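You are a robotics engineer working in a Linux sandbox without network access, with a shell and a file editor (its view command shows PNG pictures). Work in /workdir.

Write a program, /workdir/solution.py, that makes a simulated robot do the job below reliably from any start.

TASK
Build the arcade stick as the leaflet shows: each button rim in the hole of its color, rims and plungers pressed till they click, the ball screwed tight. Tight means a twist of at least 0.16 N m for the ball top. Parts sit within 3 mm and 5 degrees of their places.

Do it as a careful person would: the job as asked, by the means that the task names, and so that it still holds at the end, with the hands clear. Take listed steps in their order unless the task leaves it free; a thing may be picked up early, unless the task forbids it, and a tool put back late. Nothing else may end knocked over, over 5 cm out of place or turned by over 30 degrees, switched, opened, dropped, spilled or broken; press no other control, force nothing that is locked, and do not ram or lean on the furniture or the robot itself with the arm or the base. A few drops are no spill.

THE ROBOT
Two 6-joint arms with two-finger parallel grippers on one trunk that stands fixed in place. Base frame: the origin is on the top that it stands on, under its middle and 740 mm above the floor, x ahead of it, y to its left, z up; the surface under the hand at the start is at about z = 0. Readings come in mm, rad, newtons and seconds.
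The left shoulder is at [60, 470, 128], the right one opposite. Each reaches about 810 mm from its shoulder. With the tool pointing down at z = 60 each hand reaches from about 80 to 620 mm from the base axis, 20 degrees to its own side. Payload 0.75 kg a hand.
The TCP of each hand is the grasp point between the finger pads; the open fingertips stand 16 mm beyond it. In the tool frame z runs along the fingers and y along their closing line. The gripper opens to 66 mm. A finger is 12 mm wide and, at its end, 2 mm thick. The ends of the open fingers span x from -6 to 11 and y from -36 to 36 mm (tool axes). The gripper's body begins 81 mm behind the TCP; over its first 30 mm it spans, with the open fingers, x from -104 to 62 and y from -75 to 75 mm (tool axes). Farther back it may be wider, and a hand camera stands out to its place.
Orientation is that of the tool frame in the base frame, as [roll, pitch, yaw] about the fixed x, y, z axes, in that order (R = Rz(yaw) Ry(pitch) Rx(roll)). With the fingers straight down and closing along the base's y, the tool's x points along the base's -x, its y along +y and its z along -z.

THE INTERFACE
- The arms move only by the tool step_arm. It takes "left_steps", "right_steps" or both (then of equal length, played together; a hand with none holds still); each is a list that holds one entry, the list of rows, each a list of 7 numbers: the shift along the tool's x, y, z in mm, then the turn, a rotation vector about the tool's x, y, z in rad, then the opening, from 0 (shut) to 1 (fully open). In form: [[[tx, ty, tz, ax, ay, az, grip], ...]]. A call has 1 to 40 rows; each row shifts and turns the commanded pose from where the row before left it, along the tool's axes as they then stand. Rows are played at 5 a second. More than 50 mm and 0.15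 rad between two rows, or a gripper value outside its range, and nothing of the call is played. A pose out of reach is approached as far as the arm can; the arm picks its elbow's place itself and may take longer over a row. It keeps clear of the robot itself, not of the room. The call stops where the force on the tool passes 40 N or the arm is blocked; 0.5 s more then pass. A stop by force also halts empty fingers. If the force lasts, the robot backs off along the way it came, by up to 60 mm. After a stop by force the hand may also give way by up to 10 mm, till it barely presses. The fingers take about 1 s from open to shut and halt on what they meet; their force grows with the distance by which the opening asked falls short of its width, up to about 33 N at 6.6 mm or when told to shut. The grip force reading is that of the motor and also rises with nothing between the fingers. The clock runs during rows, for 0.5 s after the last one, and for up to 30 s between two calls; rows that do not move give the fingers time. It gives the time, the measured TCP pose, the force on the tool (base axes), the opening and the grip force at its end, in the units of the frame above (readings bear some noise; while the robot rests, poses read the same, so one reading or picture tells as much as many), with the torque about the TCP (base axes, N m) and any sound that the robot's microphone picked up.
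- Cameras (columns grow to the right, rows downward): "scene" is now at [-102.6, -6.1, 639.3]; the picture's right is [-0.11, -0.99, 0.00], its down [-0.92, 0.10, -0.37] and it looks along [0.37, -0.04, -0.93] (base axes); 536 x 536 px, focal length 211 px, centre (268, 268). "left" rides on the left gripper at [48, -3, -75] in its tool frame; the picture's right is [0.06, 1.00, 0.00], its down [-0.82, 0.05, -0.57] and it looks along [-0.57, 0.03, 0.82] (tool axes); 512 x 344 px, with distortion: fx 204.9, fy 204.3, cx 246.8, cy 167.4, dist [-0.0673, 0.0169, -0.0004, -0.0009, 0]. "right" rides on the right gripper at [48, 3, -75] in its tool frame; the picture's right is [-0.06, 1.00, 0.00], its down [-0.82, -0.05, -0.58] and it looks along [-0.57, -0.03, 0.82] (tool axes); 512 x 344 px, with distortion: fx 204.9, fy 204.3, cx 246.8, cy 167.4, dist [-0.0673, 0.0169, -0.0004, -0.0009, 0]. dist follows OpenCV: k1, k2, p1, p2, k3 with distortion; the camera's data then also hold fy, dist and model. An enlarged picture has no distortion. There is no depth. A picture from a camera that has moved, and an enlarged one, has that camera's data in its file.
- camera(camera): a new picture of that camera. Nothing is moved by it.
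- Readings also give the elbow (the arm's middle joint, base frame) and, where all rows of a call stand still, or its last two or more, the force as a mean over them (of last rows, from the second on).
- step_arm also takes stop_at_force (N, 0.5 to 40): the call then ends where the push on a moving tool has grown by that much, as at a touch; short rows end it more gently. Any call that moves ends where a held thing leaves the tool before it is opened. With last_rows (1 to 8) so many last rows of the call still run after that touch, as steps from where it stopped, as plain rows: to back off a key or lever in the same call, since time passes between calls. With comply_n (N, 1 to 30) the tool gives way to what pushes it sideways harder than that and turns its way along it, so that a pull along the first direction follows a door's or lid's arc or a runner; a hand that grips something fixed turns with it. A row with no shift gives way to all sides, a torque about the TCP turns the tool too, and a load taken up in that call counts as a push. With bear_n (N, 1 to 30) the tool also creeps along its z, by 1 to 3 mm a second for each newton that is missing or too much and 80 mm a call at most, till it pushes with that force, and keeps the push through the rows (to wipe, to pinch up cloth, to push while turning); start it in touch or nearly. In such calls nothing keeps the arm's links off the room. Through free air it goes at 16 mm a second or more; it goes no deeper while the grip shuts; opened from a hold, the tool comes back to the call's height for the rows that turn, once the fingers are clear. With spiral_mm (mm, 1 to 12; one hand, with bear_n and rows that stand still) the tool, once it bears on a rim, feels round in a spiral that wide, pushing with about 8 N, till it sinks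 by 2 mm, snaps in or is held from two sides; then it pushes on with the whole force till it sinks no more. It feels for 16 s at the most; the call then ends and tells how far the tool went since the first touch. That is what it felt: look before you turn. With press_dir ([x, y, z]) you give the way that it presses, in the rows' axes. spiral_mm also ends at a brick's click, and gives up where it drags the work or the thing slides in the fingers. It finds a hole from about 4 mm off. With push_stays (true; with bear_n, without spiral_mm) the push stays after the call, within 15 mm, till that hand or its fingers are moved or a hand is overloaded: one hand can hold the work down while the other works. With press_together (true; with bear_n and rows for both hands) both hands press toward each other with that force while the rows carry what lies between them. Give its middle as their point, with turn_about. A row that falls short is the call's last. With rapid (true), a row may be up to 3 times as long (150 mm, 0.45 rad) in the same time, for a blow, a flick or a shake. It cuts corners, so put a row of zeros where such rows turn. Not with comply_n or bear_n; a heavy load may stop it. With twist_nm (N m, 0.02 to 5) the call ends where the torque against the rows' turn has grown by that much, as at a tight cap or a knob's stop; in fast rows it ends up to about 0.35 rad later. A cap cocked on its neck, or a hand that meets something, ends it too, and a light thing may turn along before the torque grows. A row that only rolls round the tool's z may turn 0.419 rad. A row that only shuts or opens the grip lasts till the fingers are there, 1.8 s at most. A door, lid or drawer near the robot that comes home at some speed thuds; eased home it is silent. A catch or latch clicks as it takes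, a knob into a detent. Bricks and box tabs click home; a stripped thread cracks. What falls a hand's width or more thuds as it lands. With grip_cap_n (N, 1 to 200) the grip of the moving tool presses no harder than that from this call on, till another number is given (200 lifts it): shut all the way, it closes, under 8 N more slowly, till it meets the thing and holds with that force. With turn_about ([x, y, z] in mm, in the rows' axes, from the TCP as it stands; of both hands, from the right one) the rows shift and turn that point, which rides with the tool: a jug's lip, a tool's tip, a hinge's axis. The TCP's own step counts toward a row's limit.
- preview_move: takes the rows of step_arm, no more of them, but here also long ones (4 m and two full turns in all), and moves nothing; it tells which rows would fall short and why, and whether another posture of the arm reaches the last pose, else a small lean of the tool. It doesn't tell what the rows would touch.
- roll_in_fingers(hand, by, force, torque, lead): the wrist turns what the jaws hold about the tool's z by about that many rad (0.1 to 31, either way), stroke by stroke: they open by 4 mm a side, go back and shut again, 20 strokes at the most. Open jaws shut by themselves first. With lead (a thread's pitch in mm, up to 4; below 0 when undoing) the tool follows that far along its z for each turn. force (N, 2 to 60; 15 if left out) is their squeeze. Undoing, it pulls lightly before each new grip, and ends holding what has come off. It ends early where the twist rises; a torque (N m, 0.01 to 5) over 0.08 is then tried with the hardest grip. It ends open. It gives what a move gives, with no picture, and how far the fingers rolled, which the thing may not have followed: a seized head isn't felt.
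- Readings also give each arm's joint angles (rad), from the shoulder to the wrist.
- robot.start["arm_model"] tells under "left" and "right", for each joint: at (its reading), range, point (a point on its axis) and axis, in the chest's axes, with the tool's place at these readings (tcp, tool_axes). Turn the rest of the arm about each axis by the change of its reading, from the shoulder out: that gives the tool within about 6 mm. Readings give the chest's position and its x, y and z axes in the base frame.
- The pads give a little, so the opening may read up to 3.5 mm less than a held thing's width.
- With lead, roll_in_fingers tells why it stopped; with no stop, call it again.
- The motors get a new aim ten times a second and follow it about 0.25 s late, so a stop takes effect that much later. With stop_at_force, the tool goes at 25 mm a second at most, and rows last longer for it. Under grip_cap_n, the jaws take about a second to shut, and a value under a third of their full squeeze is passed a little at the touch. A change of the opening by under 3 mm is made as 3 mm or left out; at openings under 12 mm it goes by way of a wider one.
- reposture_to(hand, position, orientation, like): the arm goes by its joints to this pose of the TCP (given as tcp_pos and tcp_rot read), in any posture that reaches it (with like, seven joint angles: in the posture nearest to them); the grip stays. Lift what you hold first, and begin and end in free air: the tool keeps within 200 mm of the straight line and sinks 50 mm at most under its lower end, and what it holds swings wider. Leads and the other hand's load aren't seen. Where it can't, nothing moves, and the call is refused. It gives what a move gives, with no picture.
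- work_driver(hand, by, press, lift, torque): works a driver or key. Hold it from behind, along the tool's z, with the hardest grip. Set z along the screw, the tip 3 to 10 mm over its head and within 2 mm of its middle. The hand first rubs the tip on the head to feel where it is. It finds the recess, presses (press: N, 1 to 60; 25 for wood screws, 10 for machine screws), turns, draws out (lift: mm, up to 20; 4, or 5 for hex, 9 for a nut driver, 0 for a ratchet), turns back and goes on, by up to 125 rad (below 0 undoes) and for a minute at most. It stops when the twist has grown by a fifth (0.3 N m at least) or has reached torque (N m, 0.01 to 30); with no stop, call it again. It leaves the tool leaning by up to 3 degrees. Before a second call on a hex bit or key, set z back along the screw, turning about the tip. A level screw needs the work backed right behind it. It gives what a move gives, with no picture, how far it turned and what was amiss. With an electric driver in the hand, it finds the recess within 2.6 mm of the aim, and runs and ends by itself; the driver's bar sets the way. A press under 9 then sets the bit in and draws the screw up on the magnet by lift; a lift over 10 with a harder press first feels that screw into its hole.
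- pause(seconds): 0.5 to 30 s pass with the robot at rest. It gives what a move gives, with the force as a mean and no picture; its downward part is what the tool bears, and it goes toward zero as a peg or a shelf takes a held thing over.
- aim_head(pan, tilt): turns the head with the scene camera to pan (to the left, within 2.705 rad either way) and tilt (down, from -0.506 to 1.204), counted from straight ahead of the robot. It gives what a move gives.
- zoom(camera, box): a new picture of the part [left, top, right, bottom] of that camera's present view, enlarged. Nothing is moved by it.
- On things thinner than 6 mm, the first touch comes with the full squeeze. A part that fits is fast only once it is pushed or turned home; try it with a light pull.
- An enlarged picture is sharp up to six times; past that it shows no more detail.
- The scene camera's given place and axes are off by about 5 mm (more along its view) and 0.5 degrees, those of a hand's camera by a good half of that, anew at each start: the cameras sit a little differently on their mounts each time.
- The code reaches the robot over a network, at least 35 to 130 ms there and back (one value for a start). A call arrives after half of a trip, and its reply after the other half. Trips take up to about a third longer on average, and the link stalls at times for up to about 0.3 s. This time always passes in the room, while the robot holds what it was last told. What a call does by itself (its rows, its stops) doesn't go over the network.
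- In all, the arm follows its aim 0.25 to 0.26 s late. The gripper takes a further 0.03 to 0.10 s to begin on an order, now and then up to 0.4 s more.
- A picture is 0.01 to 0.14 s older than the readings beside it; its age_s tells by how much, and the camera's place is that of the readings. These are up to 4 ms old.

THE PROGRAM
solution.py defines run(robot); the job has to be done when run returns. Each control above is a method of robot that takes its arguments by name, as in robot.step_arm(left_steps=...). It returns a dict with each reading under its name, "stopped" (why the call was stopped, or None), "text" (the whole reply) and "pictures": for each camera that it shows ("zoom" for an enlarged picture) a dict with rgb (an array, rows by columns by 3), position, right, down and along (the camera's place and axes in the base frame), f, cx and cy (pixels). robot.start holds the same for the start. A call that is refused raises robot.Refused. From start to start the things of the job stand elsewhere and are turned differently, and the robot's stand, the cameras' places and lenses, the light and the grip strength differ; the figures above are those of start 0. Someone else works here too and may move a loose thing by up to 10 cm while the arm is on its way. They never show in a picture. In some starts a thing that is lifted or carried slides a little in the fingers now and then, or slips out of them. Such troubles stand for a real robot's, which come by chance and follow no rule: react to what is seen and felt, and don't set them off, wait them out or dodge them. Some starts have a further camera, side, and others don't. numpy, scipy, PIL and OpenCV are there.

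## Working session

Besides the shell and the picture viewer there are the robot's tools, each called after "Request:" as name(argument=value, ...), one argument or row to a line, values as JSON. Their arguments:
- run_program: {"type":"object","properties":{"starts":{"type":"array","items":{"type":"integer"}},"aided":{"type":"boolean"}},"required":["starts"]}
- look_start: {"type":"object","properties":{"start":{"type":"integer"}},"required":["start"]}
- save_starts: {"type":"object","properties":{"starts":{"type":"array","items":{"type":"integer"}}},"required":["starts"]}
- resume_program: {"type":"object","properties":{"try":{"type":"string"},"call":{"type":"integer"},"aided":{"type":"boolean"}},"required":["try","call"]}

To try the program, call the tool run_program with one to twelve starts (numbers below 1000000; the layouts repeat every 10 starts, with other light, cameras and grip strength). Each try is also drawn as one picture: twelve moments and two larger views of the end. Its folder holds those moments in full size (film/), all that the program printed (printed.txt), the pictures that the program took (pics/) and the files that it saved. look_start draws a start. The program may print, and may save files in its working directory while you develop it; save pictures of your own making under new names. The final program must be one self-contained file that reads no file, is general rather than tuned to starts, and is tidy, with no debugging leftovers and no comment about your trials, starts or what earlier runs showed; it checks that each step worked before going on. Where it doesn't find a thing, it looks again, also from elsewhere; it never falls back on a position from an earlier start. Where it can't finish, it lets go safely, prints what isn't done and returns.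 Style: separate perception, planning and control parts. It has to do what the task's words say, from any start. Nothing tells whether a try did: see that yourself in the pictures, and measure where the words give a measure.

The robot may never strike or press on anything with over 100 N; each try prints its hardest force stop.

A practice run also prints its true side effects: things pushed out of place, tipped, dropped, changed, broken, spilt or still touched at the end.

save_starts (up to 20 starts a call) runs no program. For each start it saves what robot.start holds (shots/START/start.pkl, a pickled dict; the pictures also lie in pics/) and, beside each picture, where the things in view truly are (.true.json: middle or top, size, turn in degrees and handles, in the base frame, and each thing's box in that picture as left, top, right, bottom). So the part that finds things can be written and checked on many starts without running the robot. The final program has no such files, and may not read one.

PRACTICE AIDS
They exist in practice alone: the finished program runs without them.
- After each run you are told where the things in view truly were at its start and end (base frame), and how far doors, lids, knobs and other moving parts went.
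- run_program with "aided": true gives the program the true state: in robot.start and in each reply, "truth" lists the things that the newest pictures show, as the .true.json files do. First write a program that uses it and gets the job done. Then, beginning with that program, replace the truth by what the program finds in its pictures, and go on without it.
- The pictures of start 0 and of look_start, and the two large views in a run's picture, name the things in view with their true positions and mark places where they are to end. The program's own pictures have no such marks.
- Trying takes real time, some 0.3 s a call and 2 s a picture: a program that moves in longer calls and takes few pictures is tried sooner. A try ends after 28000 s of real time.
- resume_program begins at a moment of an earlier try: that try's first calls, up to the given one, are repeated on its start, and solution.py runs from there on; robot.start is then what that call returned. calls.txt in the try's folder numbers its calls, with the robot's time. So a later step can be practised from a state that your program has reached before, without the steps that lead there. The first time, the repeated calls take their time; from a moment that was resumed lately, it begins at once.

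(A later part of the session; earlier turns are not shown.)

```bash
cd /workdir && sed -n 1,520p core.py
```

```text
"""Builds the arcade stick kit: rims, plungers, dust cover, sleeve and ball.

Lengths are in mm, angles in rad.  A pose is a 4 x 4 matrix.  The "world" is the base frame
as the case anchors it: each hand learns from its own pictures of the case how its true pose
differs from its readings.  The file has four parts: the kit, perception, planning, control.
"""
from contextlib import suppress
from copy import copy
from dataclasses import dataclass, replace
from functools import lru_cache

import cv2
import numpy as np
from scipy.ndimage import grey_dilation, maximum_filter1d
from scipy.optimize import lsq_linear
from scipy.spatial.transform import Rotation

UP = np.array([0.0, 0.0, 1.0])


def unit(v):
    return np.asarray(v, float) / np.linalg.norm(v, axis=-1, keepdims=True)


def turn(vector):
    return cv2.Rodrigues(np.asarray(vector, float))[0]


def turn_vector(matrix):
    return Rotation.from_matrix(matrix).as_rotvec()


def turn_onto(axis, other):
    """The smallest turn that lays one unit vector on another."""
    normal = np.cross(axis, other)
    sine = np.linalg.norm(normal)
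    return turn(normal * np.arctan2(sine, axis @ other) / max(sine, 1e-12))


def pose(position=(0, 0, 0), axes=np.eye(3)):
    result = np.eye(4)
    result[:3, :3], result[:3, 3] = axes, position
    return result


def inverse(frame):
    return pose(-frame[:3, :3].T @ frame[:3, 3], frame[:3, :3].T)


def apply(frame, points):
    return np.asarray(points, float) @ frame[:3, :3].T + frame[:3, 3]


def nudge(frame, change):
    """The pose shifted by change[:3] and turned about its own origin by change[3:]."""
    return pose(frame[:3, 3] + change[:3], turn(change[3:]) @ frame[:3, :3])


def difference(frame, other):
    """The change that nudges the other pose onto this one."""
    return np.r_[frame[:3, 3] - other[:3, 3], turn_vector(frame[:3, :3] @ other[:3, :3].T)]


def wrap(angle):
    return (angle + np.pi) % (2 * np.pi) - np.pi


def heading(angle):
    return np.array([np.cos(angle), np.sin(angle), 0.0])


def azimuth(v):
    return float(np.arctan2(v[1], v[0]))


def read_tool(reply, side):
    axes = Rotation.from_euler("xyz", reply[side + "_tcp_rot"]).as_matrix()
    return pose(reply[side + "_tcp_pos"], axes)


def across(axis):
    """Two unit vectors at right angles to the axis and to each other; the first one is level."""
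    first = unit(np.cross(UP, axis) if abs(axis[2]) < 0.999 else np.cross([0, 1, 0], axis))
    return first, np.cross(axis, first)


def along_axis(foot, axis=UP):
    """The pose of a round part from the middle of its foot and its axis."""
    return pose(foot, np.column_stack([*across(unit(axis)), unit(axis)]))


def circle(radius, height, count=48):
    angles = np.linspace(0, 2 * np.pi, count, endpoint=False)
    return np.stack([radius * np.cos(angles), radius * np.sin(angles), 0 * angles + height], -1)


# ----------------------------------------------------------------------------------------------
# The kit.  The case's frame lies in the middle of its top, x toward the buttons, z up.
# ----------------------------------------------------------------------------------------------

CASE_TOP = 52.0
CASE_HALF = np.array([149.0, 91.0])
HOLES = {"teal": (112, 62), "pink": (68, 62), "green": (80, 8), "yellow": (32, 12),
         "red": (-16, 2), "purple": (76, -42), "orange": (28, -38), "blue": (-20, -48)}
SMALL = ("teal", "pink")
SHAFT, SHAFT_TOP = np.array([-96.0, -18.0, 0.0]), 42.0
# Hue in degrees and saturation of the colors.
TINTS = {"teal": (174, 0.75), "pink": (341, 0.42), "green": (117, 0.7), "yellow": (49, 0.87),
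         "red": (2, 0.85), "purple": (277, 0.68), "orange": (26, 0.9), "blue": (216, 0.78),
         "white": (40, 0.05)}
# The white circles printed on the top: middle, radius, width of the line, the color inside.
CIRCLES = [(xy, 19.0 if name in SMALL else 22.0, 1.2, name) for name, xy in HOLES.items()]
CIRCLES.append((tuple(SHAFT[:2]), 33.5, 5.0, "blue"))
# The leaflet is a wedge; its frame lies in the middle of its front foot, x away from the reader.
LEAFLET_HALF, LEAFLET_DEPTH, LEAFLET_TOP = 210.0, 220.0, np.array([132.0, 270.0])
UPWARD, OUTWARD, DOWNWARD = (0, 1), (1, 0), (0, -1)


@dataclass(eq=False)
class Kind:
    """A sort of part.  All are round; their frame lies in the middle of the foot."""
    name: str
    color: str
    pieces: list             # convex pieces, each by the (radius, height) of its corners
    creases: list            # edges inside the silhouette: radius, height, the way they face
    hold: float              # the fingertips stay this far above the foot
    band: float = None       # the height of a grey band
    either_way: bool = False

    def __post_init__(self):
        corners = [corner for piece in self.pieces for corner in piece]
        self.radius, self.height = np.max(corners, axis=0)
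        self.waist = min(max(piece)[0] for piece in self.pieces)
        self.points = np.concatenate([circle(r, h, 24) for r, h in corners])
        self.middle = UP * self.height / 2


def rim_kind(color):
    r = 14.5 if color in SMALL else 17.5
    flange, body = [(r, 16), (r, 23), (r - 1, 24)], [(r - 5.1, 0), (r - 3.1, 2.7), (r - 3.1, 16)]
    creases = [(r - 1, 24, UPWARD), (r - 4, 24, UPWARD), (r - 5.1, 0, DOWNWARD)]
    return Kind(color + " rim", color, [flange, body], creases, hold=17.0)


def plunger_kind(color, r):
    body = [(r - 1.1, 0), (r, 2), (r, 20), (r - 1.3, 22)]
    creases = [(r, 2.2, OUTWARD), (r, 5.8, OUTWARD)]
    return Kind(color + " plunger", color, [body], creases, hold=12.0, band=4.0)


RIMS = {color: rim_kind(color) for color in HOLES}
BLACK, WHITE = plunger_kind("black", 8.8), plunger_kind("white", 11.95)
COVER = Kind("dust cover", "black", [[(18.9, 0), (18.9, 3.5)]], [], hold=-1.2, either_way=True)
SLEEVE = Kind("sleeve", "red", [[(7.45, 0), (7.45, 28)]], [(5.9, 28, UPWARD), (5.9, 0, DOWNWARD)],
              hold=13.0, either_way=True)
BALL_CENTRE = 15.1
BALL = Kind("ball", "red", [[(17.5 * np.sin(a), BALL_CENTRE - 17.5 * np.cos(a))
                             for a in np.linspace(0.53, np.pi, 21)]], [], hold=6.0)
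KINDS = [*RIMS.values(), BLACK, WHITE, COVER, SLEEVE, BALL]


@dataclass(eq=False)
class Step:
    """A step of the leaflet: a kind of part, and where in the case's frame its foot is to end."""
    kind: Kind
    where: str
    seat: np.ndarray
    entry: float             # this far above its seat, the foot meets what takes it
    drop: float              # the fingers bring it down to this far above its seat

    def __str__(self):
        return f"{self.kind.name} {self.where}"


STEPS = [Step(RIMS[color], "in its hole", np.r_[xy, -16.0], 16, 2.5) for color, xy in HOLES.items()]
STEPS += [Step(BLACK if color in SMALL else WHITE, f"in the {color} rim", np.r_[xy, -7.0], 15, 5.5)
          for color, xy in HOLES.items()]
STEPS += [Step(kind, "on the shaft", SHAFT + UP * height, SHAFT_TOP - height, drop)
          for kind, height, drop in ((COVER, 0.0, 3), (SLEEVE, 3.5, 2), (BALL, 32.5, 6.8))]
TWIST = 0.38   # N m at the wrist: well over the 0.16 that the ball needs, with the joint's friction


@dataclass(eq=False)
class Part:
    kind: Kind
    frame: np.ndarray

    @property
    def points(self):
        return apply(self.frame, self.kind.points)

    @property
    def middle(self):
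        return apply(self.frame, self.kind.middle)

    def flipped(self):
        return Part(self.kind, self.frame @ pose(2 * self.kind.middle, np.diag([1.0, -1, -1])))


# ----------------------------------------------------------------------------------------------
# Perception
# ----------------------------------------------------------------------------------------------

class View:
    """A picture, its lens, and the best known pose of its camera."""

    def __init__(self, picture):
        self.rgb = np.asarray(picture["rgb"])[..., :3].astype(np.float32)
        self.size = np.array(self.rgb.shape[1::-1])
        self.focal = np.array([picture["f"], picture.get("fy") or picture["f"]], float)
        self.centre = np.array([picture["cx"], picture["cy"]], float)
        self.lens = np.array(picture["dist"], float) if "dist" in picture else np.zeros(5)
        axes = np.column_stack([picture[k] for k in ("right", "down", "along")])
        self.camera = pose(picture["position"], Rotation.from_matrix(axes).as_matrix())
        self.hidden = np.zeros(self.rgb.shape[:2], np.uint8)
        self.case = None   # the case's pose, where parts are to be told from the print on its top
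        self.steps = {}

    def edges(self, blur):
        if blur not in self.steps:
            self.steps[blur] = Edges(self, blur)
        return self.steps[blur]

    def silhouette(self, points):
        return cv2.convexHull(self.project(points).astype(np.float32))[:, 0]

    def mask(self, hull, grow=0):
        """The pixels in a convex outline, made wider by so many."""
        mask = np.zeros_like(self.hidden)
        corners = np.round(np.clip(hull, -3e4, 3e4) - 0.5).astype(np.int32)
        cv2.fillConvexPoly(mask, corners, 1)
        return cv2.polylines(mask, [corners], True, 1, 2 * int(grow) + 1)

    def project(self, points):
        """Pixels of the points; those behind or far beside the camera land off the picture."""
        local = apply(inverse(self.camera), points)
        xy = local[..., :2] / np.maximum(local[..., 2:], 1e-3)
        x, y = np.moveaxis(np.clip(xy, -2.5, 2.5), -1, 0)
        k1, k2, p1, p2 = self.lens[:4]
        rr = x * x + y * y
        grow = 1 + k1 * rr + k2 * rr * rr
        xy = np.stack([x * grow + 2 * p1 * x * y + p2 * (rr + 2 * x * x),
                       y * grow + p1 * (rr + 2 * y * y) + 2 * p2 * x * y], -1)
        return self.centre + self.focal * xy

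    def rays(self, pixels):
        """Directions in the world in which the pixels look."""
        xy = (np.asarray(pixels, float).reshape(-1, 1, 2) - self.centre) / self.focal
        xy = cv2.undistortPointsIter(xy, np.eye(3), self.lens, None, None, (3, 20, 1e-7))[:, 0]
        return np.column_stack([xy, np.ones(len(xy))]) @ self.camera[:3, :3].T

    def on_level(self, pixels, height):
        rays = self.rays(pixels)
        return self.camera[:3, 3] + rays * ((height - self.camera[2, 3]) / rays[:, 2:])

    def shows(self, pixels, border=1):
        return np.all((pixels > border) & (pixels < self.size - border), axis=-1)

    def sees(self, pixels):
        """Which pixels lie in the picture and off the fingers."""
        cols, rows = np.moveaxis(np.clip(pixels, 0, self.size - 1).astype(int), -1, 0)
        return self.shows(pixels) & (self.hidden[rows, cols] == 0)

    def sample(self, pixels, image=None):
        grid = (pixels - 0.5).astype(np.float32)
        return cv2.remap(self.rgb if image is None else image, grid, None, cv2.INTER_LINEAR,
                         borderMode=cv2.BORDER_REPLICATE)

    def scale(self, point):
        """Pixels to the mm at a point."""
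        return self.focal[0] / max(apply(inverse(self.camera), point)[2], 1.0)


def box_around(view, points):
    """The part of the view that shows these points: of its shape, and a sixth of it at least."""
    if points is None:
        return [0, 0, *view.size.tolist()]
    pixels = np.clip(view.project(points), 0, view.size)
    low, high = pixels.min(axis=0), pixels.max(axis=0)
    size = view.size * np.clip(np.max((high - low) / view.size), 1 / 6, 1)
    corner = np.clip((low + high - size) / 2, 0, view.size - size)
    return np.round(np.r_[corner, corner + size]).astype(int).tolist()


def hue_sat_val(rgb):
    return cv2.split(cv2.cvtColor(rgb.astype(np.float32) / 255, cv2.COLOR_RGB2HSV))


def ramp(x, low, high):
    return np.clip((x - low) / (high - low), 0, 1)


def hue_gap(hue, other):
    return np.abs((hue - other + 180) % 360 - 180)


def ring_kernel(inner, outer):
    span = np.arange(-int(outer) - 1, int(outer) + 2)
    radius = np.hypot(*np.meshgrid(span, span))
    kernel = ramp(radius, inner - 0.5, inner + 0.5) * ramp(radius, outer + 0.5, outer - 0.5)
    return (kernel / kernel.sum()).astype(np.float32)


def search_case(view, middle, reach, yaws):
    """Coarse pose of the case from its colored rings, and how many rings speak for it."""
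    cell, pad = 2.0, 75
    count = int(reach / cell) + pad
    xs, ys = np.meshgrid(*[middle[i] + cell * np.arange(-count, count + 1) for i in (0, 1)])
    pixels = view.project(np.stack([xs, ys, np.full_like(xs, CASE_TOP)], -1))
    hue, sat, val = hue_sat_val(view.sample(pixels) * view.shows(pixels)[..., None])
    votes = {}
    for name in HOLES:
        member = ramp(hue_gap(hue, TINTS[name][0]), 30, 12)
        member *= ramp(sat, 0.1, 0.3) * ramp(val, 0.15, 0.35)
        radius = 19 if name in SMALL else 22
        ring = cv2.filter2D(member, -1, ring_kernel((radius - 6) / cell, (radius - 1) / cell))
        around = cv2.filter2D(member, -1, ring_kernel((radius + 1) / cell, (radius + 6) / cell))
        votes[name] = np.maximum(ring - around, 0)
    best, side = (-1.0, None), 2 * (count - pad) + 1
    for yaw in yaws:
        axes, total = turn(UP * yaw), 0
        for name, xy in HOLES.items():
            col, row = pad + np.round(axes[:2, :2] @ xy / cell).astype(int)
            total = total + votes[name][row:row + side, col:col + side]
        row, col = np.unravel_index(np.argmax(total), total.shape)
        if total[row, col] > best[0]:
            at = row + pad, col + pad
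            best = float(total[row, col]), pose([xs[at], ys[at], CASE_TOP], axes)
    return best[1], best[0]


def peak_of(scores):
    """For each row, the place of its highest score, to a fraction of a step."""
    rows = np.arange(len(scores))
    at = np.clip(np.argmax(scores, axis=1), 1, scores.shape[1] - 2)
    before, top, after = (scores[rows, at + k] for k in (-1, 0, 1))
    inside = (top >= before) & (top >= after)
    bend = np.minimum(before - 2 * top + after, -1e-9)
    return at + np.clip(0.5 * (before - after) / bend, -0.5, 0.5), np.where(inside, top, -np.inf)


INSIDE = np.array([1.0, 1.5, 2.0])   # this far inside a circle's line, its color is looked at


def trace_circles(view, case, slack):
    """Pixels on the printed white circles near where they should be, with each one's circle."""
    step = 0.1
    white = view.rgb.min(axis=2)
    found, owners = [], []
    for middle, radius, width, color in CIRCLES:
        spokes = circle(1, 0, int(radius * 2.5))
        flank = int((width / 2 + 1.3) / step)
        reach = int(slack / step) + flank + 8
        offsets = step * np.arange(-reach, reach + 1)
        origin = np.r_[middle, 0]
        pixels = view.project(apply(case, origin + spokes[:, None] * (radius + offsets)[:, None]))
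        seen = view.shows(pixels).all(axis=1)
        if seen.sum() < 5:
            continue
        profile = view.sample(pixels[seen], white)
        line = cv2.blur(profile, (int(width / step) | 1, 1))[:, flank + 8:-flank - 8]
        ground = cv2.blur(profile, (11, 1))
        sides = np.maximum(ground[:, 8:-2 * flank - 8], ground[:, 2 * flank + 8:-8])
        at, _ = peak_of(line)
        index = np.arange(len(at)), np.round(at).astype(int)
        good = (line - sides)[index] > np.maximum(10, 0.15 * line[index])
        good &= (at > 1) & (at < line.shape[1] - 2)
        radii = radius + offsets[flank + 8] + step * at[:, None] - [0, *(width / 2 + INSIDE)]
        pixels = view.project(apply(case, origin + spokes[seen, None] * radii[..., None]))
        hue = hue_sat_val(view.sample(pixels[:, 1:]).mean(axis=1, keepdims=True))[0][:, 0]
        good &= hue_gap(hue, TINTS[color][0]) < 30
        found.append(pixels[good, 0])
        owners.append(np.tile(np.r_[middle, radius], (good.sum(), 1)))
    if not found:
        return np.zeros((0, 2)), np.zeros((0, 3))
    return np.concatenate(found), np.concatenate(owners)


def count_in_sight(view, case):
    """How many points trace_circles would find if only the fingers were in the way."""
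    return sum(view.sees(view.project(apply(case, np.r_[xy, 0] + circle(r, 0, int(r * 2.5))))).sum()
               for xy, r, _, _ in CIRCLES)


def circle_misses(camera, rays, owners):
    """How far off their circles these rays of a camera meet the top, in the case's frame."""
    along = rays @ camera[:3, :3].T
    hits = camera[:2, 3] - along[:, :2] * (camera[2, 3] / along[:, 2:])
    return np.linalg.norm(hits - owners[:, :2], axis=1) - owners[:, 2]


def fit_case(view, guess, spread, slacks):
    """The case's pose as the view sees it, and the number of points that lie on its circles.

    Spread tells by how much the guess is likely to be shifted and turned about the camera."""
    eye, spread = view.camera[:3, 3], np.array(spread)
    case, change, fitting = guess, np.zeros(6), 0
    grain = max(0.06, 0.15 / view.scale(guess[:3, 3]))

    def moved(change):
        return pose(eye + change[:3], turn(change[3:])) @ pose(-eye) @ guess

    for slack in slacks:
        pixels, owners = trace_circles(view, case, slack)
        if len(pixels) < 18:
            return guess, 0
        rays = view.rays(pixels) @ view.camera[:3, :3]

        def misses(change):
            return circle_misses(inverse(moved(change)) @ view.camera, rays, owners)

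        soft = max(slack / 5, 1.5 * grain)
        change = robust_fit(misses, change, spread, soft, 3 * grain)
        case = moved(change)
        fitting = int(np.sum(np.abs(misses(change)) < 3.5 * grain))
    return case, fitting


def robust_fit(misses, start, spread, soft, noise, rounds=6):
    """Least squares that heeds misses beyond soft ever less; spread is a prior around zero."""
    x = np.array(start, float)
    for _ in range(rounds):
        now = misses(x)
        slopes = np.column_stack([(misses(x + 1e-3 * step) - now) / 1e-3
                                  for step in np.diag(spread)])
        weighted = slopes.T / (1 + (now / soft) ** 2) / noise ** 2
        x -= spread * np.linalg.solve(weighted @ slopes + np.eye(len(x)),
                                      weighted @ now + x / spread)
    return x


def hull_of(view, frame, piece):
    """Corners of a convex piece's silhouette: in the part's frame, and in pixels."""
    points = np.concatenate([circle(r, h) for r, h in piece])
    pixels = view.project(apply(frame, points))
    order = cv2.convexHull(pixels.astype(np.float32), returnPoints=False)[:, 0]
    return points[order], pixels[order]


def within(hull, pixels, margin=0.0):
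    contour = hull.astype(np.float32)
    return np.array([cv2.pointPolygonTest(contour, (float(u), float(v)), True) > margin
                     for u, v in pixels], bool)


def along_loop(points, pixels, count):
    """Evenly spaced points on a closed line, with the line's normals in the picture."""
    points, pixels = np.vstack([points, points[:1]]), np.vstack([pixels, pixels[:1]])
    sides = np.diff(pixels, axis=0)
    lengths = np.maximum(np.linalg.norm(sides, axis=1), 1e-9)
    run = np.r_[0, np.cumsum(lengths)]
    stations = (np.arange(count) + 0.5) * run[-1] / count
    side = np.searchsorted(run, stations) - 1
    share = ((stations - run[side]) / lengths[side])[:, None]
    return (points[side] * (1 - share) + points[side + 1] * share,
            sides[side][:, ::-1] * [1, -1] / lengths[side, None])


def outline(view, kind, frame):
    """Points of the part (in its own frame) on the edges that the view should show; normals."""
    hulls = [hull_of(view, frame, piece) for piece in kind.pieces]
    points, normals = [], []
    for k, (corners, pixels) in enumerate(hulls):
        spots, sides = along_loop(corners, pixels, 72)
        keep = np.ones(len(spots), bool)
        for _, other in hulls[:k] + hulls[k + 1:]:
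            keep &= ~within(other, view.project(apply(frame, spots)))
        points.append(spots[keep])
        normals.append(sides[keep])
    eye = apply(inverse(frame), view.camera[:3, 3])
    for radius, height, face in kind.creases:
        ring = circle(radius, height)
        spots, sides = along_loop(ring, view.project(apply(frame, ring)), 36)
        facing = np.column_stack([face[0] * spots[:, :2] / radius, np.full(len(spots), face[1])])
        sight = eye - spots
        keep = np.sum(facing * sight, axis=1) > 0.2 * np.linalg.norm(sight, axis=1)
        points.append(spots[keep])
        normals.append(sides[keep])
    points, normals = np.concatenate(points), np.concatenate(normals)
    spots = apply(frame, points)
    keep = view.sees(view.project(spots))
    if view.case is not None:
        keep &= spots[:, 2] > CASE_TOP - 4
    return points[keep], normals[keep]


OFFSETS = np.arange(-70, 71) * 0.05


class Edges:
    """The color steps in a view."""

    def __init__(self, view, blur):
        self.view = view
        smooth = cv2.GaussianBlur(16 * np.sqrt(view.rgb + 8), (0, 0), blur)
        self.du = cv2.Sobel(smooth, cv2.CV_32F, 1, 0) * (blur / 8)
        self.dv = cv2.Sobel(smooth, cv2.CV_32F, 0, 1) * (blur / 8)

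    def strength(self, pixels, normals):
        """How strongly the color steps across, and not along, a line with these normals."""
        du, dv = self.view.sample(pixels, self.du), self.view.sample(pixels, self.dv)
        nu, nv = normals[:, 0, None, None], normals[:, 1, None, None]
        step = np.linalg.norm(du * nu + dv * nv, axis=-1)
        step -= np.linalg.norm(du * nv - dv * nu, axis=-1)
        return np.maximum(step, 0) * self.view.shows(pixels)

    def best_shift(self, pixels, normals, reach):
        """The shift in the picture that lays most of these edge points on edges."""
        span = np.linspace(-reach, reach, 2 * int(min(reach, 22)) + 1)
        shifts = np.stack(np.meshgrid(span, span), -1).reshape(-1, 2)
        steps = self.strength(pixels[:, None] + shifts, normals)
        score = np.mean(steps / (steps + 4), axis=0)
        score *= 1 - 0.1 * np.sum(shifts ** 2, axis=1) / reach ** 2
        return shifts[np.argmax(score)]

    def crossings(self, pixels, normals, scale):
        """For each point, how clear an edge (0 to 1) crosses its normal at each of the OFFSETS."""
        lines = pixels[:, None] + normals[:, None] * scale * OFFSETS[:, None]
        steps = self.strength(lines, normals)
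        return (steps >= maximum_filter1d(steps, 5)) * ramp(steps, 0.5, 1.5) * steps / (steps + 1.5)
```

```bash
cd /workdir && sed -n 520,1080p core.py
```

```text
        return (steps >= maximum_filter1d(steps, 5)) * ramp(steps, 0.5, 1.5) * steps / (steps + 1.5)


def edge_slopes(view, frame, points, normals, freedom):
    """How many mm each row of freedom moves each edge point along its normal."""
    pixels = view.project(apply(frame, points))
    moves = [view.project(apply(nudge(frame, 1e-3 * row), points)) - pixels for row in freedom]
    return np.sum(np.array(moves) * normals, axis=2).T / (1e-3 * view.scale(frame[:3, 3]))


def best_match(crossings, slopes, start, widths):
    """The change of the pose that lays most edge points on edges, and the share that it lays.

    Many changes are tried, ever closer around the best so far, with ever less tolerance."""
    dice, best = np.random.default_rng(0), start[None]
    step = OFFSETS[1] - OFFSETS[0]
    for width in widths:
        tolerance = max(0.6 * width, 0.3)
        bump = -(np.arange(-tolerance, tolerance + 0.01, step) / tolerance) ** 2
        table = grey_dilation(crossings, structure=bump[None])
        stiffness = slopes.T @ slopes * len(start) / (len(slopes) * width ** 2) + np.eye(len(start))
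        tries = dice.multivariate_normal(0 * start, np.linalg.inv(stiffness), 900)
        tries = np.vstack([best, best[dice.integers(len(best), size=len(tries))] + tries])
        at = np.round(((tries - start) @ slopes.T - OFFSETS[0]) / step).astype(int)
        hits = table[np.arange(len(table)), np.clip(at, 0, len(OFFSETS) - 1)]
        order = np.argsort(0.004 * np.sum(tries ** 2, axis=1) - hits.mean(axis=1))
        best = tries[order[:20]]
    return best.mean(axis=0), float(np.mean(hits[order[0]] > 0.15))


def fit_part(view, part, freedom, reach):
    """Moves a part till its edges lie on those in the view.

    Each row of freedom is a likely change of its pose; reach is how far off it may be, in mm.
    Gives the moved part and the share of its edge points that found their edge."""
    change, share, scale = np.zeros(len(freedom)), 0.0, view.scale(part.middle)
    for widths in (None, (1.3, 0.8, 0.5, 0.3), (0.8, 0.45, 0.25, 0.12, 0.06)):
        frame = nudge(part.frame, change @ freedom)
        points, normals = outline(view, part.kind, frame)
        if len(points) < 15:
            return part, 0.0
        pixels = view.project(apply(frame, points))
        slopes = edge_slopes(view, frame, points, normals, freedom)
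        if widths:
            crossings = view.edges(1).crossings(pixels, normals, scale)
            change, share = best_match(crossings, slopes, change, widths)
        else:
            rough = view.edges(max(1, round(reach * scale / 22)))
            shifts = normals @ rough.best_shift(pixels, normals, reach * scale) / scale
            change = np.linalg.solve(slopes.T @ slopes + 8 * np.eye(len(change)), slopes.T @ shifts)
    return Part(part.kind, nudge(part.frame, change @ freedom)), share


LABELS = [*TINTS, "table", "black", "hidden"]
# The inside of a rim may look red or black, so those colors come last.
SEARCH_ORDER = [*(color for color in TINTS if color != "red"), "red", "black"]


def chroma(hue, sat):
    return sat * np.exp(1j * np.radians(hue))


@lru_cache(2)
def on_top(view):
    """Where each pixel meets the level of the case's top, in its frame, and which lie on it."""
    pixels = np.indices(view.hidden.shape)[::-1].reshape(2, -1).T + 0.5
    spots = apply(inverse(view.case), view.on_level(pixels, CASE_TOP))[:, :2]
    spots = spots.reshape(*view.hidden.shape, 2)
    return spots, np.all(abs(spots) < CASE_HALF, axis=-1)


@lru_cache(2)
def palette(view):
    """The table's color and brightness in a view, and the hue and saturation of the kit's colors.

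    Yellow and orange lie so near to the table's color that they are reckoned from it."""
    hue, sat, val = hue_sat_val(view.rgb)
    wood = (view.hidden == 0) & (val > 0.25) & (hue_gap(hue, 35) < 12) & (abs(sat - 0.54) < 0.26)
    if view.case is not None:
        wood &= ~on_top(view)[1]
    hue, sat, val = ([np.median(channel[wood]) for channel in (hue, sat, val)]
                     if wood.mean() > 0.1 else (35, 0.57, 0.65))
    return chroma(hue, sat), val, {**TINTS, "yellow": (hue + 13, 0.85), "orange": (hue - 8, 0.9)}


def like_print(view, labels, navy):
    """The pixels that look as the print on the case's top does at their place."""
    spots, top = on_top(view)
    like = navy & top
    for xy, radius, width, color in CIRCLES:
        beyond = np.linalg.norm(spots - xy, axis=-1) - radius
        like |= (abs(beyond) < width / 2 + 2) & (labels == LABELS.index("white"))
        if xy in HOLES.values():
            like |= (beyond < 2) & np.isin(labels, [LABELS.index(color), LABELS.index("black")])
    return like


@lru_cache(2)
def label_pixels(view):
    """For each pixel, which of the LABELS it looks like.

    Shade deepens the table's color.  The print on the case counts as table."""
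    hue, sat, val = hue_sat_val(cv2.GaussianBlur(view.rgb, (0, 0), 0.7))
    tint, (table, light, tints) = chroma(hue, sat), palette(view)
    shaded = table * (1 + 0.7 * ramp(val / light, 1, 0.4))
    misses = [abs(tint - chroma(*own)) for own in tints.values()]
    labels = np.argmin([*misses, np.minimum(abs(tint - table), abs(tint - shaded))], axis=0)
    grey = labels == LABELS.index("white")
    labels[val < np.where(grey, 0.5, 0.3) * light] = LABELS.index("black")
    if view.case is not None:
        navy = (hue_gap(hue, 235) < 28) & (sat > 0.25) & (val < 0.75 * light)
        labels[like_print(view, labels, navy)] = LABELS.index("table")
    labels[view.hidden > 0] = LABELS.index("hidden")
    return labels


def painted(view, *names):
    """The pixels that have one of these labels."""
    return np.isin(label_pixels(view), [LABELS.index(name) for name in names])


def disk(radius):
    return cv2.getStructuringElement(cv2.MORPH_ELLIPSE, (2 * max(round(radius), 1) + 1,) * 2)


def centre_of(hull):
    moments = cv2.moments(hull)
    return np.array([moments["m10"], moments["m01"]]) / max(moments["m00"], 1e-9)


def patches(view, color, scale):
    """Convex outlines of the patches of one color, at about so many pixels to the mm."""
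    mask = painted(view, color).astype(np.uint8)
    mask = cv2.morphologyEx(mask, cv2.MORPH_OPEN, disk(0.6 * scale))
    if color == "black":   # with the grey band of a plunger, and its glints
        grey = painted(view, "white").astype(np.uint8)
        _, pieces, sizes, _ = cv2.connectedComponentsWithStats(grey)
        small = sizes[:, cv2.CC_STAT_AREA] < (12 * scale) ** 2
        mask |= cv2.dilate(mask, disk(4.5 * scale)) & grey & small[pieces]
    mask = cv2.morphologyEx(mask, cv2.MORPH_CLOSE, disk(3 * scale))
    contours, _ = cv2.findContours(mask, cv2.RETR_EXTERNAL, cv2.CHAIN_APPROX_SIMPLE)
    hulls = [cv2.convexHull(contour)[:, 0].astype(np.float32) + 0.5 for contour in contours]
    return [hull for hull in hulls if cv2.contourArea(hull) > (7 * scale) ** 2]


def overlap(hull, other):
    common = cv2.intersectConvexConvex(hull, other)[0]
    return common / (cv2.contourArea(hull) + cv2.contourArea(other) - common)


def stances(kind, level):
    """The ways in which a part may rest on a level: upright first, then the others."""
    axes = [UP]
    if kind not in (COVER, BALL):
        slope = 0.23 if kind in RIMS.values() else 0.0
        axes += [heading(yaw) + UP * slope for yaw in np.arange(16) * np.pi / 8]
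        axes += [] if kind.either_way else [-UP]
    frames = [along_axis(np.zeros(3), axis) for axis in axes]
    return [Part(kind, pose(UP * (level - apply(frame, kind.points)[:, 2].min())) @ frame)
            for frame in frames]


def freedom_of(part, shifts, turns, pivot):
    """Changes of a part's pose: these shifts, and these turns about the pivot."""
    arm = part.frame[:3, 3] - pivot
    return np.array([*(np.r_[shift, 0, 0, 0] for shift in shifts),
                     *(np.r_[np.cross(spin, arm), spin] for spin in turns)])


def freedom_at_rest(part, shift):
    """The likely changes of the pose of a part that rests on something."""
    axis = part.frame[:3, 2]
    rise = 12.0 if part.kind is COVER else 2.5
    turns = [0.2 * UP, 0.05 * across(axis)[0]] if abs(axis[2]) < 0.95 else []
    return freedom_of(part, np.diag([shift, shift, rise]), turns, part.middle)


def band_contrast(view, part):
    """How much more clearly a plunger's grey band shows at its foot than at its top."""
    eye = apply(inverse(part.frame), view.camera[:3, 3])
    ring = circle(part.kind.radius, 0)
    ring = ring[unit(ring) @ unit(eye - part.kind.middle) > 0.25]
    if len(ring) < 5:
        return 0.0
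    band, top = part.kind.band, part.kind.height
    heights = np.array([band, band + 4.5, top - band - 4.5, top - band])
    pixels = view.project(apply(part.frame, ring + heights[:, None, None] * UP))
    shades = np.log(view.sample(pixels)[..., 2] + 20)
    sign = 1 if part.kind is BLACK else -1
    return sign * float(np.median(shades[0] - shades[1]) - np.median(shades[3] - shades[2]))


def right_way_up(view, part, likely):
    """The part, turned end for end where its band asks for that, or else the likely axis."""
    agreement = part.frame[:3, 2] @ likely
    if part.kind.either_way:
        return part.flipped() if agreement < -0.5 else part
    if part.kind.band and band_contrast(view, part) + 0.12 * agreement < 0:
        return part.flipped()
    return part


def covered_by(view, part):
    return (view.mask(view.silhouette(part.points)) > 0) & (view.hidden == 0)


def true_color(view, part):
    """A rim, as the one of its size whose hue it has."""
    if part.kind not in RIMS.values():
        return part
    hue, sat, val = (channel[covered_by(view, part)] for channel in hue_sat_val(view.rgb))
    mean = np.degrees(np.angle(np.sum(chroma(hue, sat) * val ** 2)))
    alike = [kind for kind in RIMS.values() if kind.radius == part.kind.radius]
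    tints = palette(view)[2]
    return Part(min(alike, key=lambda kind: hue_gap(mean, tints[kind.color][0])), part.frame)


def looks_odd(view, part):
    """Whether a black part shows much bright color, or a ball is dark in its middle like a rim."""
    if part.kind.color == "black":
        inside = covered_by(view, part)
        bright = hue_sat_val(view.rgb)[2] > 0.55 * palette(view)[1]
        return np.sum(inside & bright & ~painted(view, "white")) > 0.27 * np.sum(inside)
    pixel, scale = view.project(part.middle), view.scale(part.middle)
    rings = pixel + scale * np.array([circle(r, 0)[:, :2] for r in (3, 6, 14, 15.5)])
    shades = view.sample(rings).max(axis=2)
    return part.kind is BALL and np.median(shades[:2]) < 0.7 * np.median(shades[2:])


def identify(view, hull, kinds, level):
    """The part that explains a patch best, and a score of up to 1."""
    guesses = []
    for kind in kinds:
        for part in stances(kind, level):
            shift = view.on_level(centre_of(hull), part.middle[2])[0] - part.middle
            guess = Part(kind, pose(shift) @ part.frame)
            guesses.append((overlap(view.silhouette(guess.points), hull), guess))
    results, best = [(None, 0.0)], max(match for match, _ in guesses)
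    for match, guess in guesses:
        rise = guess.frame[2, 2]
        if match > 0.3 and (match > 0.75 * best or abs(rise) > 0.95):
            part, share = fit_part(view, guess, freedom_at_rest(guess, 5), 7)
            match = overlap(view.silhouette(part.points), hull)
            floating = not -7 < part.middle[2] - guess.middle[2] < (20 if part.kind is COVER else 7)
            odd = floating or looks_odd(view, part)
            score = 0.65 * share + 0.3 * match + 0.05 * (rise > 0.95) - 0.3 * odd
            results.append((part, score))
    return max(results, key=lambda result: result[1])


def recognize(view, kinds, point, level, hunch=None):
    """The part of one of these kinds, all of one color, that lies at the point; or None.

    A hunch is a part that is likely to be there, such as an upright rim: its edges alone can
    bear it out."""
    scale, pixel = view.scale(point), tuple(view.project(point).tolist())
    hulls = patches(view, kinds[0].color, scale)
    hulls = [hull for hull in hulls if cv2.pointPolygonTest(hull, pixel, True) > -10 * scale]
    part, score = None, 0.0
    if hulls:
        part, score = identify(view, max(hulls, key=cv2.contourArea), kinds, level)
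    if hunch is None and kinds[0] in RIMS.values():
        hunch = Part(kinds[0], pose([*point[:2], level]))
    if hunch:
        fitted, share = fit_part(view, hunch, freedom_at_rest(hunch, 5), 11)
        if share > max(score + 0.05, 0.85):
            part, score = fitted, share
    if score < 0.66:
        return None
    return true_color(view, right_way_up(view, part, hunch.frame[:3, 2] if hunch else UP))


BARRED = 1000.0


class Heights:
    """How high things stand on the table, on a grid."""

    CELL, CORNER, SHAPE = 2.0, np.array([-250.0, -800.0]), (525, 800)

    def __init__(self):
        self.map = np.zeros(self.SHAPE, np.float32)
        self.grown = {}

    @classmethod
    def cells(cls, points):
        return (np.asarray(points)[..., :2] - cls.CORNER) / cls.CELL

    @classmethod
    def places(cls):
        rows, cols = np.indices(cls.SHAPE)
        return np.stack([cls.CORNER[0] + cls.CELL * rows, cls.CORNER[1] + cls.CELL * cols,
                         0.0 * rows], -1)

    def add(self, points, height=None):
        """Adds a convex thing by points on it."""
        corners = cv2.convexHull(np.round(8 * self.cells(points)[:, ::-1]).astype(np.int32))
        layer = np.zeros_like(self.map)
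        cv2.fillConvexPoly(layer, corners, float(height or np.max(points[:, 2])), shift=3)
        np.maximum(self.map, layer, out=self.map)

    def around(self, margin):
        """The map with all things made wider by the margin."""
        steps = round(margin / self.CELL)
        if steps == 0:
            return self.map
        if steps not in self.grown:
            shape = cv2.MORPH_RECT if steps % 5 in (2, 4) else cv2.MORPH_CROSS
            self.grown[steps] = cv2.dilate(self.around((steps - 1) * self.CELL),
                                           cv2.getStructuringElement(shape, (3, 3)))
        return self.grown[steps]

    def gaps(self, points, margin):
        """How far the points are above the widened things."""
        cells = np.clip(np.round(self.cells(points)).astype(int), 0, np.array(self.SHAPE) - 1)
        return points[..., 2] - self.around(margin)[cells[..., 0], cells[..., 1]]

    def crowding(self, tools, local, margins):
        """A cost of these poses for points of the tool: BARRED within the first of the margins
        (sideways, upward), less within the others."""
        points = local @ tools[:, :3, :3].transpose(0, 2, 1) + tools[:, None, :3, 3]
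        return sum(cost * (self.gaps(points, side).min(axis=1) < above)
                   for cost, (side, above) in zip((BARRED, 4, 1), margins))


PLACES = Heights.places()


def case_corners(case, grow=0.0):
    x, y = CASE_HALF + grow
    return apply(case, [(-x, -y, 0), (-x, y, 0), (x, y, 0), (x, -y, 0)])


def leaflet_slices(frame, half):
    """The wedge as a stair of flat slices that encloses it."""
    back, top = LEAFLET_TOP / 18
    return [apply(frame, [(x, y, top * (k + 1)) for x in (back * k, LEAFLET_DEPTH)
                          for y in (-half, half)]) for k in range(18)]


def find_leaflet(evidence):
    """The leaflet's frame: it covers its own width of table, with bare table before and beside."""
    offsets = Heights.CELL * (np.indices((281, 281)).transpose(1, 2, 0) - 140)
    best = (-np.inf, None)
    for yaw in np.radians(np.arange(-30, 31)):
        x, y = np.moveaxis(offsets @ turn(UP * yaw)[:2, :2], -1, 0)
        under = (x > 0) & (x < 60) & (abs(y) < LEAFLET_HALF)
        around = (x > -20) & (x < 60) & (abs(y) < LEAFLET_HALF + 20) & ~under
        kernel = around / around.sum() - under / under.sum()
        scores = cv2.filter2D(evidence, -1, kernel.astype(np.float32))
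        at = np.unravel_index(np.argmax(scores), scores.shape)
        best = max(best, (scores[at], pose(PLACES[at], turn(UP * yaw))), key=lambda fit: fit[0])
    return best[1] if best[0] > 1.0 else None


class Bench:
    """What is known of the table and the things on it."""

    def __init__(self, case):
        self.case, self.leaflet = case, None
        self.loose, self.done = [], []
        self.useless = []   # things that look like parts, but that no hand can use
        self.bare = np.zeros(Heights.SHAPE, bool)
        self.covered = np.zeros(Heights.SHAPE, bool)

    def seated(self, step, above=0.0, case=None):
        case = self.case if case is None else case
        return Part(step.kind, along_axis(apply(case, step.seat + UP * above), case[:3, 2]))

    def move_case(self, case):
        self.case = pose([*case[:2, 3], CASE_TOP], turn(UP * azimuth(case[:3, 0])))

    def parts(self):
        return self.loose + self.useless + [self.seated(step) for step in self.done]

    def missing(self):
        """The kinds of which the steps need more than are known."""
        return [kind for kind in KINDS if sum(step.kind is kind for step in STEPS)
                > sum(each.kind is kind for each in self.loose + self.done)]

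    def add(self, part):
        part = Part(part.kind, pose(UP * max(-part.points[:, 2].min(), 0)) @ part.frame)
        self.loose = [other for other in self.loose
                      if np.linalg.norm(other.middle - part.middle) > 14] + [part]
        self.covered &= np.linalg.norm(PLACES - part.middle * [1, 1, 0], axis=-1) > (
            part.kind.radius + 9)

    def on_case(self, points):
        return np.all(np.abs(apply(inverse(self.case), points)[..., :2]) < CASE_HALF, axis=-1)

    def level_under(self, point):
        """The height at which a part rests at this point: lower than the top in an open hole."""
        if not self.on_case(point):
            return 0.0
        holes = [self.seated(step).middle for step in STEPS[:len(HOLES)] if step not in self.done]
        return CASE_TOP - 13 * any(np.linalg.norm((hole - point)[:2]) < 9 for hole in holes)

    def is_bare(self, points):
        """Whether the table has been seen all around these points."""
        rows, cols = np.round(Heights.cells(points)).astype(int).T
        return cv2.erode(self.bare.astype(np.uint8), disk(8))[rows, cols] > 0

    def room(self, arms=(), without=None, guess=True):
        """The heights of all known things, the robot's own pole and arm bases among them.

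        Till the leaflet is found, the guess is a wider one that stands right behind the case."""
        room, corners = Heights(), case_corners(self.case, 2)
        things = [corners, apply(self.case, SHAFT + circle(5, SHAFT_TOP + 1)),
                  *(part.points for part in self.parts() if part is not without)]
        for arm in arms:
            things += [arm.foot + circle(108, 85), arm.foot + circle(66, 200),
                       arm.base[:3, 3] + circle(54, 80), arm.base[:3, 3] + circle(26, 700)]
        if self.leaflet is not None:
            things += leaflet_slices(self.leaflet, LEAFLET_HALF + 4)
        elif guess:
            things += leaflet_slices(pose([corners[:, 0].max(), 0, 0]), LEAFLET_HALF + 70)
        for points in things:
            room.add(points)
        return room

    def clutter(self):
        """Things of unknown shape: where the table was looked at and never seen."""
        clutter = Heights()
        unknown = (self.covered & ~self.bare).astype(np.uint8)
        clutter.map[cv2.morphologyEx(unknown, cv2.MORPH_OPEN, disk(3)) > 0] = 40
        return clutter

    def free_spots(self):
        """Places with bare table all around, on a coarse grid."""
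        free = self.bare & (self.room().map == 0)
        space = Heights.CELL * cv2.distanceTransform(free.astype(np.uint8), cv2.DIST_L2, 3)
        return PLACES[::20, ::20][space[::20, ::20] > 40]

    def known_pixels(self, view, with_case):
        known = np.zeros_like(view.hidden)
        things = [part.points for part in self.parts()]
        if with_case:
            corners = case_corners(self.case)
            things.append(np.linspace(corners, np.roll(corners, 1, axis=0), 12).reshape(-1, 3))
            things[-1] = np.vstack([things[-1], things[-1] * [1, 1, 0]])
        for points in things:
            known |= view.mask(view.silhouette(points), 3)
        return known

    def take_in(self, view):
        """Notes where a view shows bare table, and where something that is not known."""
        pixels = view.project(PLACES)
        seen = view.sees(pixels) & (np.linalg.norm(PLACES - view.camera[:3, 3], axis=-1) < 430)
        table = view.sample(pixels, painted(view, "table").astype(np.float32)) > 0.9
        known = view.sample(pixels, self.known_pixels(view, True)) > 0
        self.bare |= seen & table & ~known
        self.covered |= seen & ~table & ~known

    def place_leaflet(self):
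        self.leaflet = find_leaflet(np.where(self.bare, 1, -1.0 * self.covered).astype(np.float32))

    def suspects(self, view, color):
        """Where patches of this color lie that may be parts not yet known."""
        known = self.known_pixels(view, view.case is None)
        table = painted(view, "table")
        for hull in patches(view, color, 0.8):
            point = view.on_level(centre_of(hull), CASE_TOP + 8)[0]
            if view.case is None or not self.on_case(point):
                point = view.on_level(centre_of(hull), 12)[0]
            scale = view.scale(point)
            inside = view.mask(hull)
            around = (view.mask(hull, 14 * scale) > inside) & (view.hidden == 0)
            if (np.linalg.norm(point - view.camera[:3, 3]) < 400 and point[2] < view.camera[2, 3]
                    and 9 < np.sqrt(cv2.contourArea(hull)) / scale < 52
                    and view.sees(np.vstack([hull + 2, hull - 2])).all()
                    and known[inside > 0].mean() < 0.5 and table[around].mean() > 0.25):
                yield point


# ----------------------------------------------------------------------------------------------
# Planning
# ----------------------------------------------------------------------------------------------

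def facing(yaw, lean=0.0):
    """Tool axes: fingers down, the camera looking toward yaw; lean tips the fingers that way."""
    return turn(UP * yaw) @ turn([0, -lean, 0]) @ np.diag([-1.0, 1, -1])


def tools_at(point, local, yaws, leans):
    """For all these yaws and leans, the poses that put a point of the tool's frame on a point."""
    turned = [facing(yaw, lean) for lean in leans for yaw in yaws]
    return np.array([pose(point - axes @ local, axes) for axes in turned])


def raised(tools, height):
    return pose(UP * height) @ tools


def angle_about(axis, first, second):
    return np.arctan2(np.sum(np.cross(first, second) * axis, -1), np.sum(first * second, -1))


class Arm:
    """An arm's geometry, and how its true pose differs from its readings.

    The errors are six joint offsets, the camera's shift and turn, the base's shift and tilt."""

    SPREAD = np.r_[[0.03] * 3, [0.06] * 3, [3.5] * 3, [0.006] * 3, 15, 15, 1, [0.005] * 2]
    STIFFNESS = 1000 * np.array([500, 500, 500, 120, 120, 120])   # N mm for each rad

    def __init__(self, start, side):
        model = start["arm_model"][side]
        joints = np.array([*(model["point"][k] for k in (1, 3, 5)), model["tcp"]])
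        self.links = np.linalg.norm(np.diff(joints, axis=0), axis=1)
        self.shoulder = joints[0] + start["chest position"]
        self.mount = inverse(read_tool(start, side)) @ View(start["pictures"][side]).camera
        self.errors = np.zeros(len(self.SPREAD))
        self.shunned = []   # poses that did not work out, each with a reach and a cost

    @property
    def base(self):
        return nudge(pose(self.shoulder), np.r_[self.errors[12:], 0]) @ pose(-self.shoulder)

    @property
    def foot(self):
        return apply(self.base, self.shoulder) * [1, 1, 0]

    def joints(self, tools):
        """A point on each of the six joints' axes, and their directions, with the elbow up."""
        upper, fore, hand = self.links
        along = tools[..., :3, 2]
        wrist = tools[..., :3, 3] - hand * along
        span = wrist - self.shoulder
        stretch = np.linalg.norm(span, axis=-1, keepdims=True)
        out = unit(span * [1, 1, 0])
        rise = np.arcsin(span[..., 2:] / stretch) + np.arccos(
            np.clip((upper ** 2 + stretch ** 2 - fore ** 2) / (2 * upper * stretch), -1, 1))
        elbow = self.shoulder + upper * (np.cos(rise) * out + np.sin(rise) * UP)
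        normal, forearm = np.cross(UP, out), unit(wrist - elbow)
        return ([self.shoulder, self.shoulder, elbow, wrist, wrist, wrist],
                [UP, normal, normal, forearm, unit(np.cross(forearm, along)), along])

    def bends(self, tools):
        """Stretch, forearm roll, wrist pitch and wrist roll at these true poses."""
        tools = inverse(self.base) @ tools
        pivots, (_, normal, _, forearm, hinge, along) = self.joints(tools)
        return (np.linalg.norm(pivots[3] - self.shoulder, axis=-1),
                angle_about(forearm, normal, hinge), angle_about(hinge, forearm, along),
                angle_about(along, hinge, tools[..., :3, 1]))

    def usage(self, tools):
        """How near these poses bring a joint to its end: 0 when far from it, 1 when just short."""
        stretch, twist, pitch, roll = self.bends(tools)
        return np.max([0 * roll, (stretch - 500) / 88, (240 - stretch) / 75, (0.65 - pitch) / 0.37,
                       (pitch - 1.75) / 0.3, (abs(twist) - 0.7) / 1.2, (abs(roll) - 2.45) / 0.4],
                      axis=0)

    def strain(self, tools):
        used = self.usage(tools)
        return np.where(used < 1, 3 * used ** 2, BARRED)

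    def dislike(self, tools):
        """The cost of these poses for being like the shunned ones."""
        weights = np.array([60, 60, 60, 1])
        return sum(cost * (np.linalg.norm((tools - tool) * weights, axis=(1, 2)) < reach)
                   for tool, reach, cost in self.shunned)
```

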